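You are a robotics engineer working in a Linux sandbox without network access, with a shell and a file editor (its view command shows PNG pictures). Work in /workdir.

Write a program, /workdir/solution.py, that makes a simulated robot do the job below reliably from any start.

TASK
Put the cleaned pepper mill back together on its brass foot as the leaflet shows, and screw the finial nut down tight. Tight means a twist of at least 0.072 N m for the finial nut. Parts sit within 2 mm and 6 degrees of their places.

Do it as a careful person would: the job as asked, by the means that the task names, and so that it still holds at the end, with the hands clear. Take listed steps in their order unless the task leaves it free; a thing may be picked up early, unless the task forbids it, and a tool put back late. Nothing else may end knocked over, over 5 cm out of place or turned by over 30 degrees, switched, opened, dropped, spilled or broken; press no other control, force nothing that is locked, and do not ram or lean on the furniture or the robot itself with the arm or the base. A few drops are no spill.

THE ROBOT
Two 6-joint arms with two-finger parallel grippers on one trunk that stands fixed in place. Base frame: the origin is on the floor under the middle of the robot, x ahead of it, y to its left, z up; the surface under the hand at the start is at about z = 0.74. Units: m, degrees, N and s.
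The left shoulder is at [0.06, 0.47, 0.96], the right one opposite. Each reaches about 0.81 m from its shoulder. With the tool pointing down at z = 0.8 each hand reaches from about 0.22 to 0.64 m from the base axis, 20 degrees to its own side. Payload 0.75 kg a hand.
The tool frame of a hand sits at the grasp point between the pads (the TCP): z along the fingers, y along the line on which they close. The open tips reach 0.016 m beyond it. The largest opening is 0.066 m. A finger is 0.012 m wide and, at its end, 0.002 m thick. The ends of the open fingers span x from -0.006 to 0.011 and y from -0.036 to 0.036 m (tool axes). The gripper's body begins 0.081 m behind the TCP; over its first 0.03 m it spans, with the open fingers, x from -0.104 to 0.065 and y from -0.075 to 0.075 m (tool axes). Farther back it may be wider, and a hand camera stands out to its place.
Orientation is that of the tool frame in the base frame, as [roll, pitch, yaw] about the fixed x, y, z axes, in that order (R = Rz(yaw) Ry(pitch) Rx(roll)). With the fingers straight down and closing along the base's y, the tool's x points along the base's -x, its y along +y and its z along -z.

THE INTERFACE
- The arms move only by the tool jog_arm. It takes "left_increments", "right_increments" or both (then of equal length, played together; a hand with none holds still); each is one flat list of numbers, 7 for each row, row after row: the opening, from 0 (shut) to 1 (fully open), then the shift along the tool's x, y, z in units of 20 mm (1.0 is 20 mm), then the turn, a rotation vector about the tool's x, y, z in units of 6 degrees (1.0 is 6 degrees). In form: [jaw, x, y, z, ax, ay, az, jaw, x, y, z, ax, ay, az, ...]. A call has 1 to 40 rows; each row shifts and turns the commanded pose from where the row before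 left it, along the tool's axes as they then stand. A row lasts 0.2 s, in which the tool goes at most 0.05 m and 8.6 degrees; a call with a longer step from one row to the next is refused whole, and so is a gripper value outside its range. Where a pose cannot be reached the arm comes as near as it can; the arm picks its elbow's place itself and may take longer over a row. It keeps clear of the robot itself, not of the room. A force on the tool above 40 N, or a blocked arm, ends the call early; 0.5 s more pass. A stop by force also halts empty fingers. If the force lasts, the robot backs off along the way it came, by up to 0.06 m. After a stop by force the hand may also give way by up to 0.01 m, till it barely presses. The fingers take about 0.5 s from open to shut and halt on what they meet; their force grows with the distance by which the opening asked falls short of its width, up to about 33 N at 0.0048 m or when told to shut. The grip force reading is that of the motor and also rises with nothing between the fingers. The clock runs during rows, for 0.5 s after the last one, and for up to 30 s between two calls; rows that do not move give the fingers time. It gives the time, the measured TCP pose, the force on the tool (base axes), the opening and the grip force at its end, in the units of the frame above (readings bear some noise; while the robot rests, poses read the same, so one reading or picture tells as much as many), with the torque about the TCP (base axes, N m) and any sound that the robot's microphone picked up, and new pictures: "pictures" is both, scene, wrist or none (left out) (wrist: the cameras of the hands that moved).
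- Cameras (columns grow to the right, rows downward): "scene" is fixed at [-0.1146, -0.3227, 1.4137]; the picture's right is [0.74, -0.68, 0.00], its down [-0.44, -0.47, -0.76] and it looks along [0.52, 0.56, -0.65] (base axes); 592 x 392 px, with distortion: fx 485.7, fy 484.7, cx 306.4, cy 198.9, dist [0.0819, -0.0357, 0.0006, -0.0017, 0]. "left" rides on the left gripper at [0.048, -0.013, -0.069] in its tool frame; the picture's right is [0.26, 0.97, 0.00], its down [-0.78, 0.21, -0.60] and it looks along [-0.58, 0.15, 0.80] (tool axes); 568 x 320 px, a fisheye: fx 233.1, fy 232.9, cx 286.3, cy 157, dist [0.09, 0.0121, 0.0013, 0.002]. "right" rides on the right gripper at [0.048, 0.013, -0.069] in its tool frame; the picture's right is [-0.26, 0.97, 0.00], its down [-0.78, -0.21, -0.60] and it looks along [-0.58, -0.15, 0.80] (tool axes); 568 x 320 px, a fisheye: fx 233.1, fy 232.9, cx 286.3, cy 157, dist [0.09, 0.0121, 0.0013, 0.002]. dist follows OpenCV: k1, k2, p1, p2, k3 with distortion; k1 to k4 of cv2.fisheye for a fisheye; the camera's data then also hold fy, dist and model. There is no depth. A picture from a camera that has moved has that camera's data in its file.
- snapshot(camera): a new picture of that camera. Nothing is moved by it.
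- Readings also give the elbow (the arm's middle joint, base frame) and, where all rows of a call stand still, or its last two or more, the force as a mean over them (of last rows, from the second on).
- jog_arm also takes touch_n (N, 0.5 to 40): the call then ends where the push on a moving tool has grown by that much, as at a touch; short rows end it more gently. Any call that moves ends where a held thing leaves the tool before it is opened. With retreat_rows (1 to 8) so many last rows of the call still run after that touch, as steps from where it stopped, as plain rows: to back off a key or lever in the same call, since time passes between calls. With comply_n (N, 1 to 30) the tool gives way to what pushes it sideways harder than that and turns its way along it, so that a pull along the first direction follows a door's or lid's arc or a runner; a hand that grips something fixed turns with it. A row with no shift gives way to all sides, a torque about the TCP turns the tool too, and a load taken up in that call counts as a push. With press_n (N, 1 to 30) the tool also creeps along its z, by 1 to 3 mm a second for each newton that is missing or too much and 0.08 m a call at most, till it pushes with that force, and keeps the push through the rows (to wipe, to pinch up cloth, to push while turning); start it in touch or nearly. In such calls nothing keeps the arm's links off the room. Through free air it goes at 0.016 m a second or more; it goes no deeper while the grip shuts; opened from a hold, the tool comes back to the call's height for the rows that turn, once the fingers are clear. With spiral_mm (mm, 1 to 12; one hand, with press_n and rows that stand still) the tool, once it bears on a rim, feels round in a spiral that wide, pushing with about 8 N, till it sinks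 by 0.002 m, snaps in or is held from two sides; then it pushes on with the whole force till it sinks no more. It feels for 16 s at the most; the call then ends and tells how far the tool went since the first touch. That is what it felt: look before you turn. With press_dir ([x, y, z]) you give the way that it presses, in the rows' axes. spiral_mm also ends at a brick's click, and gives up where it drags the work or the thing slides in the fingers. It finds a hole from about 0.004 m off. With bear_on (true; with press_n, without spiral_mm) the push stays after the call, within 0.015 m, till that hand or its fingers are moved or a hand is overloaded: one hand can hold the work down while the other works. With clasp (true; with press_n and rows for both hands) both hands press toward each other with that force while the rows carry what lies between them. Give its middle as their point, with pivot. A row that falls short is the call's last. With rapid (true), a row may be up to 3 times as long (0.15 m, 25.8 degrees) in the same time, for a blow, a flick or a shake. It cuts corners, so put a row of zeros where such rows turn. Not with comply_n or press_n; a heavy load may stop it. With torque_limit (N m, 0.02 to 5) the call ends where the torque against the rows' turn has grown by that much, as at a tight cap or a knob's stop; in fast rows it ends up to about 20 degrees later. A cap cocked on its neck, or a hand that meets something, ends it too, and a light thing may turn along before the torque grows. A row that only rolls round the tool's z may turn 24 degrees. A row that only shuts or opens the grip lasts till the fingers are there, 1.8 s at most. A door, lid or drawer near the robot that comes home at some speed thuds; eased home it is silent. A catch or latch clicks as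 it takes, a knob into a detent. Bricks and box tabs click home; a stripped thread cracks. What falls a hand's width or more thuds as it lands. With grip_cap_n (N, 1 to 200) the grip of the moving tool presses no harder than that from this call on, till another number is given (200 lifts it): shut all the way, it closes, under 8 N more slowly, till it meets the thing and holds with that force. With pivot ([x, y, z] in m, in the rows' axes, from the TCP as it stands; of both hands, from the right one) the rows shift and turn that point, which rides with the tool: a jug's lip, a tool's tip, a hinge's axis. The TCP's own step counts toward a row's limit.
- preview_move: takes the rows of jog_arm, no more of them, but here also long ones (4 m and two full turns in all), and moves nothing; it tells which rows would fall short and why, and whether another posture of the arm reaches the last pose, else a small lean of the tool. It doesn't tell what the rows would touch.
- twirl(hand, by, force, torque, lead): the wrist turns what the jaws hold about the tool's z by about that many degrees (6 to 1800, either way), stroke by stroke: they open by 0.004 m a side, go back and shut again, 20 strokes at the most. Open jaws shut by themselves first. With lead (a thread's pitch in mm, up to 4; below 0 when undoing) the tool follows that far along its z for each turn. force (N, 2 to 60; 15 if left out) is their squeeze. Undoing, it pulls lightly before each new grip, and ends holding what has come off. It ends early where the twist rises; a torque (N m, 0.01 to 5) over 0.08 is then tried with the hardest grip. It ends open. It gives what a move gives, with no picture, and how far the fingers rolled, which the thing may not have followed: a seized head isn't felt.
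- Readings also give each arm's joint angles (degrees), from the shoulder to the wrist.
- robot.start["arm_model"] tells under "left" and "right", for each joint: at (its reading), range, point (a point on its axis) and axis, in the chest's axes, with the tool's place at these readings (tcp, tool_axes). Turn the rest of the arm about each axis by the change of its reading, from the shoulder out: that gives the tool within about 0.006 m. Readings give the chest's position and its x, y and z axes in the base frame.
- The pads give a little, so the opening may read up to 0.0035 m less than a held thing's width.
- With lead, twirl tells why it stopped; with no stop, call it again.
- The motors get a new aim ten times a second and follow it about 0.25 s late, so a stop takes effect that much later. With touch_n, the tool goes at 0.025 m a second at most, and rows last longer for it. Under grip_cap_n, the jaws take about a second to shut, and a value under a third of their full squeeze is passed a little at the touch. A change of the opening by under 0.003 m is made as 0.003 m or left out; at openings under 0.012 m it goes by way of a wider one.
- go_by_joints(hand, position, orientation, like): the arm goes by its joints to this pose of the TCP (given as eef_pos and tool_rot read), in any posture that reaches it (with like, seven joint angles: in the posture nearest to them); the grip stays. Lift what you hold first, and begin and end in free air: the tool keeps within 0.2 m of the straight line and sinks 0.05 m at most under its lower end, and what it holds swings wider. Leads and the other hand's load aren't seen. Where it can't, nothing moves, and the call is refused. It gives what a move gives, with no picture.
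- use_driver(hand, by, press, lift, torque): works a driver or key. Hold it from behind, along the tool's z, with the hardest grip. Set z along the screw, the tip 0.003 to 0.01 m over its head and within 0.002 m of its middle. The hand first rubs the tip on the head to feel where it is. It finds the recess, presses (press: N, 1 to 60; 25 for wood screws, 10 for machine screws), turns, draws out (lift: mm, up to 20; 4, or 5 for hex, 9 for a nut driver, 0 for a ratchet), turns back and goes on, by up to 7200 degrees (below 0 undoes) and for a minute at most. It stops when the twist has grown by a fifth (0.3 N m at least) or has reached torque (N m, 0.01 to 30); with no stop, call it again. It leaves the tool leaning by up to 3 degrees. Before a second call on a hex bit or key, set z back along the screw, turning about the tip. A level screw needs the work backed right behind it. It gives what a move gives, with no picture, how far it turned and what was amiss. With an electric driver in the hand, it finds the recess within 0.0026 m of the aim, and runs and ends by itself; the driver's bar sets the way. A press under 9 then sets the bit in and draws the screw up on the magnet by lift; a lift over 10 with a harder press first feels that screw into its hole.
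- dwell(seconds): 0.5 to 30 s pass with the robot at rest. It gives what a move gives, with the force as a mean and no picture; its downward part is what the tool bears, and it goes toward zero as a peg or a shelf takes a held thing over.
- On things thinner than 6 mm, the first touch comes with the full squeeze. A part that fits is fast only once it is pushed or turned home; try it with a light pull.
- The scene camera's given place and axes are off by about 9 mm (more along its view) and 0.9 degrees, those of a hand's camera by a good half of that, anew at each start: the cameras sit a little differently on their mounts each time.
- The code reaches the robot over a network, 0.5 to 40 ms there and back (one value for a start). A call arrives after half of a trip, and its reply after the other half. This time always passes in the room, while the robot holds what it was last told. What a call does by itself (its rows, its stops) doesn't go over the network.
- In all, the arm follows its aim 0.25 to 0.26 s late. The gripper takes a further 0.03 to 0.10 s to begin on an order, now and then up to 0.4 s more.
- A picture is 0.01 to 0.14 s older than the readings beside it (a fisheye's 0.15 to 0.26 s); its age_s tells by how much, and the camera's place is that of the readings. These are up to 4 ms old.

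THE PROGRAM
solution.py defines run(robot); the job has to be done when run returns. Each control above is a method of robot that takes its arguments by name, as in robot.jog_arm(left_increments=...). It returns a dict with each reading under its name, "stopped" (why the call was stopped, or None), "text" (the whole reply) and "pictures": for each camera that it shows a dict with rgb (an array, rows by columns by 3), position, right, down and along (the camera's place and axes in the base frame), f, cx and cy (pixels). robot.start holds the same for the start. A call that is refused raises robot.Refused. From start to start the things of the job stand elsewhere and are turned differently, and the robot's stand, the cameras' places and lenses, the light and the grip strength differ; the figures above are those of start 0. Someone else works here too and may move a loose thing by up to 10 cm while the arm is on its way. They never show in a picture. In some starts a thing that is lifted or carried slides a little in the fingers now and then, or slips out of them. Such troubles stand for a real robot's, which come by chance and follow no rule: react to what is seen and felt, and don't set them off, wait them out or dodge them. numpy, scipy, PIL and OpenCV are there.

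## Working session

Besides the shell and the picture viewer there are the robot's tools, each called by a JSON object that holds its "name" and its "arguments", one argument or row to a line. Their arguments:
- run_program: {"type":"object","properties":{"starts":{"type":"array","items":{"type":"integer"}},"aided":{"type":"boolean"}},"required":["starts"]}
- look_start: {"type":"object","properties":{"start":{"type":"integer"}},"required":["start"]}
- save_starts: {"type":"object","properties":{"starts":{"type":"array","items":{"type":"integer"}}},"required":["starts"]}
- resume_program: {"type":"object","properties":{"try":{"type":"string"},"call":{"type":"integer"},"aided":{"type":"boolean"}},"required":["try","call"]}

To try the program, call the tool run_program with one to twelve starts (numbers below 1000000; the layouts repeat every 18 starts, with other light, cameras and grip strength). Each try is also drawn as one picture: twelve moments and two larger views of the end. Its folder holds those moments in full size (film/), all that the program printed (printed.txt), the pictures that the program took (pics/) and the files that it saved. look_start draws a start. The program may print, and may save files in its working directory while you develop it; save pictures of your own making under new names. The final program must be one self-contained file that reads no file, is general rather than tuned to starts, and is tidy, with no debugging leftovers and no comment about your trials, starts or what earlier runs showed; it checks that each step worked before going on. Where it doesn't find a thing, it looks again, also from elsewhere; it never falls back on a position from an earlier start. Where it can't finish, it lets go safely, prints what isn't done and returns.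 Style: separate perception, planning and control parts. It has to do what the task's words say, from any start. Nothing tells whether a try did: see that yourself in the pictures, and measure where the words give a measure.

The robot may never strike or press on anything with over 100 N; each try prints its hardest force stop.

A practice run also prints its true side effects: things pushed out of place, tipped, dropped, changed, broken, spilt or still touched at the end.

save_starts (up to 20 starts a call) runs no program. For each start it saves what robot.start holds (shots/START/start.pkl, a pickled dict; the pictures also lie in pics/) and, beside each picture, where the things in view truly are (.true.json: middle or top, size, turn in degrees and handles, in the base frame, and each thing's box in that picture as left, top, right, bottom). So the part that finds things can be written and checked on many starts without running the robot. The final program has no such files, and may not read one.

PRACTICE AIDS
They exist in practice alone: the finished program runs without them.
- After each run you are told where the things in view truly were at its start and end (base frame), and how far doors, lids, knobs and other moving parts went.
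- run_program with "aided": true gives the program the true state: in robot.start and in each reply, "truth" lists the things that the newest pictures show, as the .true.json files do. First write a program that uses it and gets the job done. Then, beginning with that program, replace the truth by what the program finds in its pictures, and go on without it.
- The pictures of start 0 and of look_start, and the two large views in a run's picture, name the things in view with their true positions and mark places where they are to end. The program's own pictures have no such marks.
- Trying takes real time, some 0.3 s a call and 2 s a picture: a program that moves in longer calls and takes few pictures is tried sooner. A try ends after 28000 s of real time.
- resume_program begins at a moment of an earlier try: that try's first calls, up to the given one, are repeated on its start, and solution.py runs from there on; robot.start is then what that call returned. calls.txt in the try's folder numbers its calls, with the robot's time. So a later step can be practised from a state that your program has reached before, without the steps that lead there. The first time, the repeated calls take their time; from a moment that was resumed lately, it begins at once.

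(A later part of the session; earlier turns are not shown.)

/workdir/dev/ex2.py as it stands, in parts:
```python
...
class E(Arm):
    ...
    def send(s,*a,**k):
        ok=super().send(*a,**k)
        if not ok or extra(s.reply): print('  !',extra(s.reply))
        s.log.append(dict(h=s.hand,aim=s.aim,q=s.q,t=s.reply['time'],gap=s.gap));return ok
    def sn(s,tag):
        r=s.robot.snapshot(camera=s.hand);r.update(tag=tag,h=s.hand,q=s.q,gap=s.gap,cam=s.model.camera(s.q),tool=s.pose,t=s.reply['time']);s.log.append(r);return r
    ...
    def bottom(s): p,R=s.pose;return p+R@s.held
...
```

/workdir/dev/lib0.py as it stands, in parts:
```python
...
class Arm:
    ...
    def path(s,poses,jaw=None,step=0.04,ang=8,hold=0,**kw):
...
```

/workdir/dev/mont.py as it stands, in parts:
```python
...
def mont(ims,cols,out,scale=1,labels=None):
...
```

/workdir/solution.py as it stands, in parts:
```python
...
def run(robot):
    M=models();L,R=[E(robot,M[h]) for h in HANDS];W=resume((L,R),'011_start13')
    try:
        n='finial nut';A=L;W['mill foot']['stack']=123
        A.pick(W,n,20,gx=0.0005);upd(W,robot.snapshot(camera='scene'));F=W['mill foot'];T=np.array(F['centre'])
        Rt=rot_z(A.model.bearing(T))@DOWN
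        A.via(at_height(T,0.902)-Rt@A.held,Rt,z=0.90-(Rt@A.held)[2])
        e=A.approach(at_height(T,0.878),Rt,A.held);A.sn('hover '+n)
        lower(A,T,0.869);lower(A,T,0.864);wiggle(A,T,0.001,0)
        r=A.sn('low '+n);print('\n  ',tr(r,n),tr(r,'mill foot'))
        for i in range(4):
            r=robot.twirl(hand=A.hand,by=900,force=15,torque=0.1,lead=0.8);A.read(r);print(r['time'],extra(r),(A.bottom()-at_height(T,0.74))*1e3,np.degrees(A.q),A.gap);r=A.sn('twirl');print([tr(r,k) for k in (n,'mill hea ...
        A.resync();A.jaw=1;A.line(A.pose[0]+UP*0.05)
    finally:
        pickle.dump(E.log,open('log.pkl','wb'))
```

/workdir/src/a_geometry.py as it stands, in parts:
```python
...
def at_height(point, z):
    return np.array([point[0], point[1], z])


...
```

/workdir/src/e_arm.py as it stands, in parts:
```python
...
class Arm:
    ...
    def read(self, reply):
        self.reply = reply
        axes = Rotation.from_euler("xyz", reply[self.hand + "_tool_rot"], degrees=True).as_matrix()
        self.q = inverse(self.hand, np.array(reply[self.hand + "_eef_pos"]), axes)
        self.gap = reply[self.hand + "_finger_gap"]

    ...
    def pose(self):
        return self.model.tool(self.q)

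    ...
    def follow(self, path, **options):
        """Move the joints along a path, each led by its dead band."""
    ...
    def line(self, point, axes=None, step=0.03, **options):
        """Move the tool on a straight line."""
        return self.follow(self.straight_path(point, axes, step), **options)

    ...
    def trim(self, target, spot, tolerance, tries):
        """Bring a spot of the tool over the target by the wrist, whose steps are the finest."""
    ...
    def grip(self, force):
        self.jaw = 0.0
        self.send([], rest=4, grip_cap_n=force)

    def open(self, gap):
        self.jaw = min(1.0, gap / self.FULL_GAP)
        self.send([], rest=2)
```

{"name": "resume_program", "arguments": {
  "try": "011_start13",
  "call": 423,
  "aided": true
}}

```text
start 13: the program crashed; ended at 746 s after 38 calls; force stops 0; side effects: pm knob is still touched; picture: runs/012_start13/film.png
truly, at the start (base frame, m): mill foot middle [0.444, 0.077, 0.807], turned -33.0 degrees; cone burr middle [0.463, 0.162, 0.749], turned 61.0 degrees; ring burr middle [0.232, -0.036, 0.747], turned -77.0 degrees; spring middle [0.453, 0.373, 0.748], turned -167.0 degrees; shaft guide middle [0.305, 0.139, 0.744], turned 67.0 degrees; tall barrel middle [0.28, 0.233, 0.764], turned -15.0 degrees; brass band middle [0.382, 0.188, 0.746], turned 30.0 degrees; short barrel middle [0.455, -0.096, 0.754], turned 108.0 degrees; drive plate middle [0.519, -0.174, 0.746], turned -111.0 degrees; mill head middle [0.349, 0.406, 0.756], turned -34.0 degrees; finial nut middle [0.371, 0.046, 0.75], turned -2.0 degrees; pepper mill leaflet middle [0.62, 0.087, 0.873], turned -90.0 degrees; blue napkin middle [0.35, -0.461, 0.759], its own corners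 [[0.266, -0.464, 0.75], [0.344, -0.569, 0.742], [0.392, -0.362, 0.76], [0.319, -0.343, 0.743]], 21% lying open
truly, at the end (base frame, m): mill foot middle [0.315, -0.01, 0.807], turned -70.0 degrees; tall barrel middle [0.315, -0.01, 0.776], turned -39.0 degrees; brass band middle [0.315, -0.009, 0.8], turned 0.0 degrees; short barrel middle [0.315, -0.009, 0.815], turned 100.0 degrees; mill head middle [0.315, -0.01, 0.847], turned -84.0 degrees; finial nut middle [0.315, -0.01, 0.878], turned -97.0 degrees; blue napkin middle [0.35, -0.461, 0.759], its own corners [[0.266, -0.464, 0.75], [0.344, -0.569, 0.742], [0.392, -0.362, 0.76], [0.319, -0.343, 0.743]], 21% lying open; pepper mill leaflet middle [0.62, 0.087, 0.873], turned -90.0 degrees
pick finial nut e0 [ 0.05  0.14 13.17] e1 [ 0.11  0.41 -1.1 ] gap 0.021 held [ 0.2  -0.37 18.7 ]
 129:(1.0 -0.8 4.8) 124:(0.2 0.1 4.3) W [  0.19   0.33 128.16]
   ([0.317, -0.012, 0.878], 19.0, 0) ([0.317, -0.012, 0.807], -63.0, 0)
665.2 ['fingers rolled: 128.0', 'strokes: 6', 'stopped: the arm has no room for the strokes'] [ -2.2    4.77 119.5 ] [  60.44   43.43   56.99    3.36   81.78 -174.93] 0.0197
[([0.315, -0.01, 0.878], -105.0, 0), ([0.315, -0.011, 0.847], -86.0, 0), ([0.315, -0.01, 0.807], -71.0, 0)]
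696.3 ['fingers rolled: 3.0', 'strokes: 3', 'stopped: the arm has no room for the strokes'] [ -2.57   4.26 119.68] [  60.67   43.43   56.96    2.95   81.75 -174.86] 0.0194
[([0.314, -0.01, 0.878], -103.0, 0), ([0.315, -0.01, 0.847], -86.0, 0), ([0.315, -0.01, 0.807], -71.0, 0)]
723.9 ['fingers rolled: 2.0', 'strokes: 3', 'stopped: the arm has no room for the strokes'] [ -1.28   3.72 119.48] [  60.94   43.5    56.87    2.01   81.55 -174.85] 0.0192
[([0.315, -0.01, 0.878], -97.0, 0), ([0.315, -0.01, 0.847], -84.0, 0), ([0.315, -0.01, 0.807], -70.0, 0)]
745.8 ['fingers rolled: 3.0', 'strokes: 3', 'stopped: the arm has no room for the strokes'] [ -0.05   1.86 119.86] [  61.18   43.52   56.78    1.35   81.09 -174.83] 0.0193
[([0.315, -0.01, 0.878], -97.0, 0), ([0.315, -0.01, 0.847], -84.0, 0), ([0.315, -0.01, 0.807], -70.0, 0)]
Traceback (most recent call last):
  File "solution.py", line 22, in run
    A.resync();A.jaw=1;A.line(A.pose[0]+UP*0.05)
                       ~~~~~~^^^^^^^^^^^^^^^^^^^
  File "/workdir/src/e_arm.py", line 95, in line
    return self.follow(self.straight_path(point, axes, step), **options)
                       ~~~~~~~~~~~~~~~~~~^^^^^^^^^^^^^^^^^^^
  File "/workdir/src/e_arm.py", line 90, in straight_path
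    raise Trouble("a straight move leaves the %s arm's reach" % self.hand)
e_arm.Trouble: a straight move leaves the left arm's reach
```

```bash
cd /workdir; python3 - <<'E'
s=open('/workdir/solution.py').read()
a=s.index("        for i in range(4):");b=s.index("    finally")
s=s[:a]+"""        A.follow([A.q],rest=2);print((A.bottom()-at_height(T,0.74))*1e3)
        e5=np.eye(6)[5]
        def roll(to,step,**k):
            d=to*DEG-A.aim[5];n=int(abs(d)/step/DEG)+1;return A.send([A.aim+e5*d*(i+1)/n for i in range(n)],**k)
        for stroke in range(10):
            done=False
            while A.aim[5]>-160*DEG:
                ok=roll(max(-165,A.aim[5]/DEG-55),12,rest=1)
                lag=(A.aim-A.q)[5]/DEG;tz=(A.pose[1].T@A.reply['left_ft_torque'])[2]
                print('(%.0f lag %.2f tz %.2f)'%(A.q[5]/DEG,lag,tz),end='')
                if abs(lag)>1.5 or not ok or tz<-0.2: done=True;break
            r=A.sn('twirl');print('\\n',(A.bottom()-at_height(T,0.74))*1e3,A.gap,[tr(r,k) for k in (n,'mill head','mill foot')])
            A.open(0.034)
            if done: break
            roll(165,22);A.trim(T,A.held,0.0007,2);A.grip(20)
        A.jaw=1;A.line(A.pose[0]+UP*0.05)
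"""+s[b:]
open('/workdir/solution.py','w').write(s)
E
```

```text
(no output)
```

{"name": "resume_program", "arguments": {
  "try": "011_start13",
  "call": 423,
  "aided": true
}}

```text
start 13: the program ran to its end; ended at 790 s after 132 calls; force stops 0; side effects: none; picture: runs/013_start13/film.png
truly, at the start (base frame, m): mill foot middle [0.444, 0.077, 0.807], turned -33.0 degrees; cone burr middle [0.463, 0.162, 0.749], turned 61.0 degrees; ring burr middle [0.232, -0.036, 0.747], turned -77.0 degrees; spring middle [0.453, 0.373, 0.748], turned -167.0 degrees; shaft guide middle [0.305, 0.139, 0.744], turned 67.0 degrees; tall barrel middle [0.28, 0.233, 0.764], turned -15.0 degrees; brass band middle [0.382, 0.188, 0.746], turned 30.0 degrees; short barrel middle [0.455, -0.096, 0.754], turned 108.0 degrees; drive plate middle [0.519, -0.174, 0.746], turned -111.0 degrees; mill head middle [0.349, 0.406, 0.756], turned -34.0 degrees; finial nut middle [0.371, 0.046, 0.75], turned -2.0 degrees; pepper mill leaflet middle [0.62, 0.087, 0.873], turned -90.0 degrees; blue napkin middle [0.35, -0.461, 0.759], its own corners [[0.266, -0.464, 0.75], [0.344, -0.569, 0.742], [0.392, -0.362, 0.76], [0.319, -0.343, 0.743]], 21% lying open
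truly, at the end (base frame, m): mill foot middle [0.317, -0.011, 0.807], turned -63.0 degrees; tall barrel middle [0.317, -0.011, 0.776], turned -32.0 degrees; brass band middle [0.317, -0.011, 0.8], turned 7.0 degrees; short barrel middle [0.317, -0.011, 0.815], turned 107.0 degrees; mill head middle [0.317, -0.012, 0.847], turned -78.0 degrees; finial nut middle [0.36, -0.081, 0.75], turned -155.0 degrees; blue napkin middle [0.35, -0.461, 0.759], its own corners [[0.266, -0.464, 0.75], [0.344, -0.569, 0.742], [0.392, -0.362, 0.76], [0.319, -0.343, 0.743]], 21% lying open; pepper mill leaflet middle [0.62, 0.087, 0.873], turned -90.0 degrees
0.03 tz -0.08)(55 lag -0.23 tz -0.15)(-0 lag 0.12 tz -0.12)(-55 lag -0.04 tz -0.10)(-110 lag -0.09 tz -0.12)(-165 lag -0.17 tz -0.13)
 [  0.08   0.98 138.7 ] 0.0 [([0.36, -0.081, 0.75], -155.0, 0), ([0.317, -0.012, 0.847], -78.0, 0), ([0.317, -0.011, 0.807], -63.0, 0)]
(110 lag 0.05 tz -0.14)(55 lag -0.01 tz -0.14)(0 lag -0.12 tz -0.07)(-55 lag -0.00 tz -0.09)(-110 lag -0.06 tz -0.13)(-165 lag 0.06 tz -0.16)
 [  0.39   0.7  140.52] 0.0 [([0.36, -0.081, 0.75], -155.0, 0), ([0.317, -0.012, 0.847], -78.0, 0), ([0.317, -0.011, 0.807], -63.0, 0)]
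(110 lag 0.03 tz -0.12)(55 lag -0.22 tz -0.15)(0 lag -0.05 tz -0.16)(-55 lag -0.01 tz -0.08)(-110 lag -0.17 tz -0.12)(-165 lag -0.05 tz -0.12)
 [ -0.46   1.78 140.97] 0.0 [([0.36, -0.081, 0.75], -155.0, 0), ([0.317, -0.012, 0.847], -78.0, 0), ([0.317, -0.011, 0.807], -63.0, 0)]
(110 lag -0.16 tz -0.11)(55 lag -0.20 tz -0.08)(0 lag -0.05 tz -0.12)(-55 lag -0.12 tz -0.11)(-110 lag 0.08 tz -0.10)(-165 lag 0.12 tz -0.12)
 [  1.55  -1.9  141.79] 0.0 [([0.36, -0.081, 0.75], -155.0, 0), ([0.317, -0.012, 0.847], -78.0, 0), ([0.317, -0.011, 0.807], -63.0, 0)]
(110 lag -0.08 tz -0.08)(55 lag -0.12 tz -0.09)(-0 lag -0.03 tz -0.10)(-55 lag 0.03 tz -0.15)(-110 lag 0.04 tz -0.05)(-165 lag -0.17 tz -0.17)
 [ -0.08  -0.35 142.58] 0.0 [([0.36, -0.081, 0.75], -155.0, 0), ([0.317, -0.012, 0.847], -78.0, 0), ([0.317, -0.011, 0.807], -63.0, 0)]
(110 lag 0.06 tz -0.13)(55 lag -0.11 tz -0.07)(0 lag -0.14 tz -0.10)(-55 lag -0.30 tz -0.11)(-110 lag 0.10 tz -0.13)(-165 lag -0.14 tz -0.14)
 [  1.14   0.92 142.75] 0.0 [([0.36, -0.081, 0.75], -155.0, 0), ([0.317, -0.012, 0.847], -78.0, 0), ([0.317, -0.011, 0.807], -63.0, 0)]
(110 lag -0.25 tz -0.11)(55 lag -0.20 tz -0.14)(-0 lag 0.03 tz -0.16)(-55 lag 0.00 tz -0.05)(-110 lag -0.02 tz -0.10)(-165 lag -0.07 tz -0.09)
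 [ -0.17   0.7  143.28] 0.0 [([0.36, -0.081, 0.75], -155.0, 0), ([0.317, -0.012, 0.847], -78.0, 0), ([0.317, -0.011, 0.807], -63.0, 0)]
(110 lag -0.04 tz -0.15)(55 lag -0.04 tz -0.14)(0 lag -0.33 tz -0.15)(-55 lag -0.33 tz -0.10)(-110 lag -0.25 tz -0.12)(-165 lag -0.29 tz -0.12)
 [ -0.15   0.37 143.4 ] 0.0 [([0.36, -0.081, 0.75], -155.0, 0), ([0.317, -0.012, 0.847], -78.0, 0), ([0.317, -0.011, 0.807], -63.0, 0)]
(110 lag 0.06 tz -0.13)(55 lag -0.48 tz -0.09)(0 lag -0.39 tz -0.15)(-55 lag -0.08 tz -0.12)(-110 lag -0.30 tz -0.11)(-165 lag -0.41 tz -0.13)
 [  0.94   0.03 143.96] 0.0 [([0.36, -0.081, 0.75], -155.0, 0), ([0.317, -0.012, 0.847], -78.0, 0), ([0.317, -0.011, 0.807], -63.0, 0)]
```

```bash
cd /workdir; head -12 runs/013_start13/printed.txt | cut -c1-260; python3 - <<'E'
import sys;sys.path[:0]=['dev']
import pickle,mont
log=pickle.load(open('runs/013_start13/log.pkl','rb'))
S=[r for r in log if 'tag' in r][:8]
mont.mont([r['pictures']['left']['rgb'][:260,130:440,::-1] for r in S],4,'v/a.png',1.3,[r['tag'] for r in S])
E
```

```text
pick finial nut e0 [-0.43  0.89 11.53] e1 [ 1.   -0.71  1.2 ] gap 0.021 held [ 0.4  -0.47 19.12]
 129:(-0.1 1.3 4.6) 124:(0.5 -0.8 6.5) W [  0.42  -0.28 128.33]
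   ([0.317, -0.012, 0.878], 19.0, 0) ([0.317, -0.012, 0.807], -63.0, 0)
[  0.2    0.37 129.51]
(-52 lag 0.01 tz -0.15)(-107 lag -0.02 tz -0.12)(-162 lag 0.04 tz -0.12)
 [  2.99  -1.53 135.17] 0.021 [([0.32, -0.016, 0.885], -146.0, 0), ([0.317, -0.012, 0.847], -78.0, 0), ([0.317, -0.011, 0.807], -63.0, 0)]
  ! ['heard: thud']
(110 lag -0.03 tz -0.08)(55 lag -0.23 tz -0.15)(-0 lag 0.12 tz -0.12)(-55 lag -0.04 tz -0.10)(-110 lag -0.09 tz -0.12)(-165 lag -0.17 tz -0.13)
 [  0.08   0.98 138.7 ] 0.0 [([0.36, -0.081, 0.75], -155.0, 0), ([0.317, -0.012, 0.847], -78.0, 0), ([0.317, -0.011, 0.807], -63.0, 0)]
(110 lag 0.05 tz -0.14)(55 lag -0.01 tz -0.14)(0 lag -0.12 tz -0.07)(-55 lag -0.00 tz -0.09)(-110 lag -0.06 tz -0.13)(-165 lag 0.06 tz -0.16)
 [  0.39   0.7  140.52] 0.0 [([0.36, -0.081, 0.75], -155.0, 0), ([0.317, -0.012, 0.847], -78.0, 0), ([0.317, -0.011, 0.807], -63.0, 0)]
(110 lag 0.03 tz -0.12)(55 lag -0.22 tz -0.15)(0 lag -0.05 tz -0.16)(-55 lag -0.01 tz -0.08)(-110 lag -0.17 tz -0.12)(-165 lag -0.05 tz -0.12)
```

View /workdir/v/a.png

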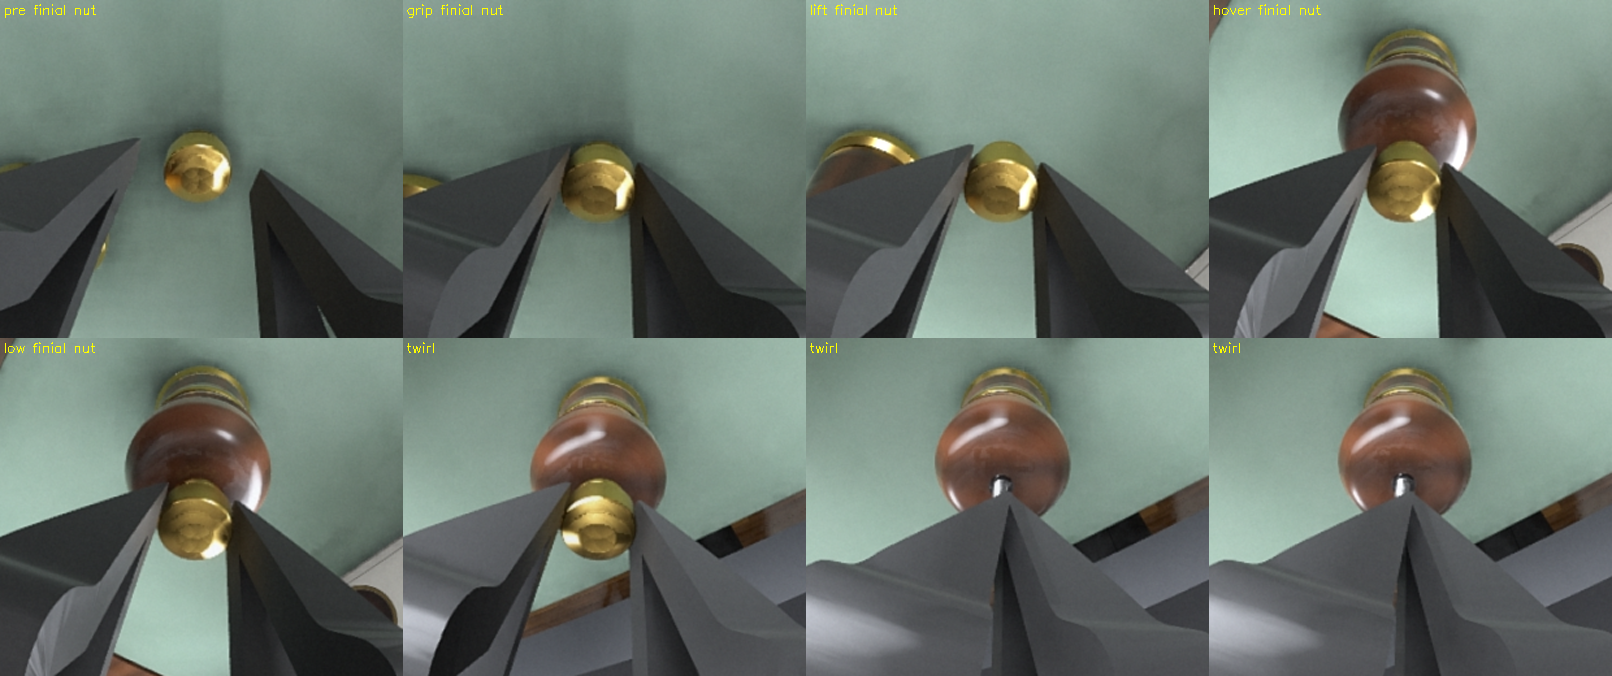

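```bash
cd /workdir; ls; ls src dev runs; cat src/a_geometry.py; cat src/e_arm.py
```

```text
dev
pics
runs
shots
solution.py
src
start0
v
dev:
__pycache__
cam.py
dry.py
ex.py
ex2.py
lib0.py
lib1.py
mont.py
plot.py
survey0.py
t1.py
t2.py
t3.py
t4.py
t5.py
t6.py
t7.py
t8.py
t9.py
u1.py
u2.py
u3.py
u4.py
u5.py
u6.py
u7.py
u8.py
u9.py

runs:
002_start0
003_start0
004_start0
004_start13
004_start9
005_start0
005_start1
005_start11
005_start12
005_start13
005_start16
005_start2
005_start3
005_start4
005_start5
005_start6
005_start8
006_start13
007_start13
008_start13
009_start13
010_start13
011_start13
012_start13
013_start13

src:
__pycache__
a_geometry.py
e_arm.py
import itertools
import math

import cv2
import numpy as np
from scipy.optimize import least_squares
from scipy.spatial.transform import Rotation

# =====================================================================
# Geometry and kinematics (metres and radians unless a name says otherwise)
# =====================================================================

MM = 1e-3
DEG = math.pi / 180
UP = np.array([0.0, 0.0, 1.0])
DOWN = np.diag([-1.0, 1.0, -1.0])   # tool axes with the fingers straight down
TABLE = 0.74
HANDS = ("left", "right")

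SHOULDER = {"left": np.array([0.06, 0.47, 0.96]), "right": np.array([0.06, -0.47, 0.96])}
UPPER_ARM = np.array([0.0596, 0.0, 0.3])
FOREARM = 0.3
WRIST_TO_TCP = 0.1998
JOINT_LOW = np.array([-175, -104, 2, -175, -105, -175]) * DEG
JOINT_HIGH = np.array([175, 70, 178, 175, 126, 175]) * DEG


def rot_x(a):
    c, s = math.cos(a), math.sin(a)
    return np.array([[1, 0, 0], [0, c, -s], [0, s, c]])


def rot_y(a):
    c, s = math.cos(a), math.sin(a)
    return np.array([[c, 0, s], [0, 1, 0], [-s, 0, c]])


def rot_z(a):
    c, s = math.cos(a), math.sin(a)
    return np.array([[c, -s, 0], [s, c, 0], [0, 0, 1]])


def rotation(vector):
    return cv2.Rodrigues(np.asarray(vector, float))[0]


def rotation_vector(matrix):
    return Rotation.from_matrix(matrix).as_rotvec()


def wrap(angle, period=2 * math.pi):
    return (angle + period / 2) % period - period / 2


def norm(vector):
    return float(np.linalg.norm(vector))


def at_height(point, z):
    return np.array([point[0], point[1], z])


def forward(hand, q):
    """Tool pose of the nominal arm at joint angles q."""
    waist = rot_z(-q[0])
    forearm = waist @ rot_y(q[1] + q[2])
    axes = forearm @ rot_z(-q[3]) @ rot_y(q[4]) @ rot_z(-q[5])
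    elbow = SHOULDER[hand] + waist @ rot_y(q[1]) @ UPPER_ARM
    return elbow + FOREARM * forearm[:, 2] + WRIST_TO_TCP * axes[:, 2], axes


def inverse(hand, point, axes):
    """Joint angles of the nominal arm (elbow up, wrist bent down); None beyond its reach."""
    w = point - WRIST_TO_TCP * axes[:, 2] - SHOULDER[hand]
    upper, reach = norm(UPPER_ARM), norm(w)
    cosine = (reach ** 2 - upper ** 2 - FOREARM ** 2) / (2 * upper * FOREARM)
    if abs(cosine) >= 1:
        return None
    bend, crank = math.acos(cosine), math.atan2(UPPER_ARM[0], UPPER_ARM[2])
    lead = math.atan2(FOREARM * math.sin(bend), upper + FOREARM * cosine)
    q0, q1, q2 = -math.atan2(w[1], w[0]), math.atan2(math.hypot(w[0], w[1]), w[2]) - lead - crank, bend + crank
    m = (rot_z(-q0) @ rot_y(q1 + q2)).T @ axes
    return np.array([q0, q1, q2, -math.atan2(m[1, 2], m[0, 2]), math.acos(np.clip(m[2, 2], -1, 1)),
                     -math.atan2(m[2, 1], -m[2, 0])])


class ArmModel:
    """An arm's kinematics with the errors that calibration has found in it."""

    CAMERA_AT = {"left": np.array([47.67, -12.57, -69.71]) * MM, "right": np.array([47.56, 12.65, -69.28]) * MM}

    def __init__(self, hand, camera_axes):
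        self.hand = hand
        self.offsets = np.zeros(6)          # of the joints' readings
        self.shift = np.zeros(3)            # of the arm's base
        self.lean = np.eye(3)               # of the arm's base
        self.camera_at = self.CAMERA_AT[hand].copy()
        self.camera_axes = camera_axes      # right, down, along, in tool axes

    def tool(self, q):
        point, axes = forward(self.hand, q + self.offsets)
        base = SHOULDER[self.hand]
        return base + self.shift + self.lean @ (point - base), self.lean @ axes

    def camera(self, q):
        point, axes = self.tool(q)
        return point + axes @ self.camera_at, axes @ self.camera_axes

    def joints(self, point, axes, margin=1 * DEG):
        """Joint readings that put the tool at a pose; None if it is out of reach."""
        base = SHOULDER[self.hand]
        q = inverse(self.hand, base + self.lean.T @ (point - base - self.shift), self.lean.T @ axes)
        if q is None:
            return None
        q = q - self.offsets
        inside = (q > JOINT_LOW + margin).all() and (q < JOINT_HIGH - margin).all()
        return q if inside and q[2] > 16 * DEG + 3 * margin and q[4] > 12 * DEG else None

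    def bearing(self, point):
        d = point[:2] - SHOULDER[self.hand][:2]
        return math.atan2(d[1], d[0])
from a_geometry import *
# =====================================================================
# Control: one arm
# =====================================================================

class Trouble(Exception):
    """A step did not go as planned."""


class Arm:
    """Moves one arm in the calibrated frame and makes up for its joints' friction.

    A joint rests anywhere within a dead band round its command. `centre` is the command's lead
    over the joint in the middle of that band, `slack` (-1 to 1) the place in the band.
    """

    FRICTION = np.array([0.30, 0.60, 0.48, 0.17, 0.15, 0.22]) * DEG    # half of each dead band
    SAG = np.array([0, -0.45, 0, 0, -0.2, 0]) * DEG
    FULL_GAP = 0.066

    def __init__(self, robot, model):
        self.robot, self.model, self.hand = robot, model, model.hand
        self.jaw = 1.0
        self.centre = self.SAG.copy()
        self.read(robot.start)
        self.resync()

    def read(self, reply):
        self.reply = reply
        axes = Rotation.from_euler("xyz", reply[self.hand + "_tool_rot"], degrees=True).as_matrix()
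        self.q = inverse(self.hand, np.array(reply[self.hand + "_eef_pos"]), axes)
        self.gap = reply[self.hand + "_finger_gap"]

    def resync(self):
        """The robot has set its command to the measured pose."""
        self.aim = self.q.copy()
        self.centre = self.SAG.copy()
        self.slack = -self.centre / self.FRICTION * 0.6

    @property
    def pose(self):
        return self.model.tool(self.q)

    @property
    def intent(self):
        """The joint angles at which the arm would rest if nothing were in its way."""
        return self.aim - self.centre - self.slack * self.FRICTION

    def place_of(self, spot):
        point, axes = self.pose
        return point + axes @ spot

    def learn(self):
        """At rest in free air: take the present lag as the joints' own."""
        self.centre = self.aim - self.q - self.slack * self.FRICTION

    def send(self, aims, rest=0, **options):
        """Run the commanded joint angles through the aims, one row each; True unless stopped."""
        rows, (point, axes) = [], forward(self.hand, self.aim)
        for aim in list(aims) + [aims[-1] if len(aims) else self.aim] * rest:
            next_point, next_axes = forward(self.hand, aim)
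            shift, turn = axes.T @ (next_point - point), rotation_vector(axes.T @ next_axes)
            rows.append([self.jaw, *(shift / 0.02), *(turn / (6 * DEG))])
            self.slack = np.clip(self.slack + (aim - self.aim) / self.FRICTION, -1, 1)
            point, axes, self.aim = next_point, next_axes, aim
        for first in range(0, len(rows), 40):
            flat = [float(value) for row in rows[first:first + 40] for value in row]
            self.read(self.robot.jog_arm(**{self.hand + "_increments": flat}, pictures="none", **options))
            if self.reply["stopped"] or "out of reach" in self.reply["text"]:
                self.resync()
                return False
        return True

    def follow(self, path, **options):
        """Move the joints along a path, each led by its dead band."""
        aims, last, heading = [], self.intent, np.zeros(6)
        for q in path:
            moves = np.abs(q - last) > 0.07 * DEG
            heading, last = np.where(moves, np.sign(q - last), heading), np.where(moves, q, last)
            aims.append(q + self.centre + heading * self.FRICTION)
        return self.send(aims, **options)

    def straight_path(self, point, axes, step):
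        start, start_axes = self.model.tool(self.intent)
        turn = np.zeros(3) if axes is None else rotation_vector(start_axes.T @ axes)
        count = max(1, math.ceil(norm(point - start) / step), math.ceil(norm(turn) / (6 * DEG)))
        path = [self.model.joints(start + (point - start) * t, start_axes @ rotation(turn * t), margin=0)
                for t in np.arange(1, count + 1) / count]
        if any(q is None for q in path):
            raise Trouble("a straight move leaves the %s arm's reach" % self.hand)
        return path

    def line(self, point, axes=None, step=0.03, **options):
        """Move the tool on a straight line."""
        return self.follow(self.straight_path(point, axes, step), **options)

    def swing(self, goal, **options):
        """Move all joints evenly to the goal."""
        self.centre = self.SAG.copy()
        start = self.intent
        count = max(1, math.ceil(np.abs(goal - start).sum() / (7 * DEG)))
        return self.follow([start + (goal - start) * (i + 1) / count for i in range(count)], **options)

    def wrist_turns(self, shift, spot):
        """Turns of forearm, wrist and hand that shift a spot of the tool sideways and keep its heading."""
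        point, axes = self.pose
        columns = []
        for joint in (3, 4, 5):
            p, a = self.model.tool(self.q + 1e-4 * np.eye(6)[joint])
            columns.append([*(p + a @ spot - point - axes @ spot)[:2], rotation_vector(a @ axes.T)[2]])
        return np.r_[0, 0, 0, np.linalg.solve(np.array(columns).T / 1e-4, [shift[0], shift[1], 0])]

    def approach(self, target, axes, spot, height=0.024, tolerance=0.7 * MM):
        """Bring a spot of the tool down to the target in free air, correcting on the way."""
        for share, step in ((1.0, 0.02), (0.55, 0.006), (0.2, 0.004)):
            self.line(target + UP * height * share - axes @ spot, axes, step, rest=2)
            self.learn()
        self.trim(target, spot, 2 * tolerance, 2)
        self.sink(target, spot)
        return self.trim(target, spot, tolerance, 5)

    def trim(self, target, spot, tolerance, tries):
        """Bring a spot of the tool over the target by the wrist, whose steps are the finest."""
        for attempt in range(tries + 1):
            error = (target - self.place_of(spot))[:2]
            if norm(error) < tolerance or attempt == tries:
                self.learn()
                return norm(error)
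            self.send([self.aim + self.wrist_turns(error, spot)], rest=1)

    def sink(self, target, spot, step=0.004):
        """Lower a spot of the tool to the target's height, steering by the wrist; gives the height that it lacks."""
        point, axes = self.model.tool(self.intent)
        error = (target - self.place_of(spot))[:2]
        steer = self.wrist_turns(error * min(0.7, 1.5 * MM / norm(error)), spot) if norm(error) > 0.5 * MM else 0
        path = self.straight_path(point + UP * (target - point - axes @ spot)[2], None, step)
        self.follow([q + steer for q in path], rest=1)
        return (self.place_of(spot) - target)[2]

    def wiggle(self, spot, radius, twist, count=12):
        """Shake a spot of the tool about sideways, and twist, while the arm keeps its push."""
        rest = self.aim
        self.send([rest + self.wrist_turns(radius * np.array([math.cos(2.4 * i), math.sin(2.4 * i)]), spot)
                   + np.eye(6)[5] * twist * math.sin(0.8 * i) for i in range(count)] + [rest], rest=1)

    def grip(self, force):
        self.jaw = 0.0
        self.send([], rest=4, grip_cap_n=force)

    def open(self, gap):
        self.jaw = min(1.0, gap / self.FULL_GAP)
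        self.send([], rest=2)
```

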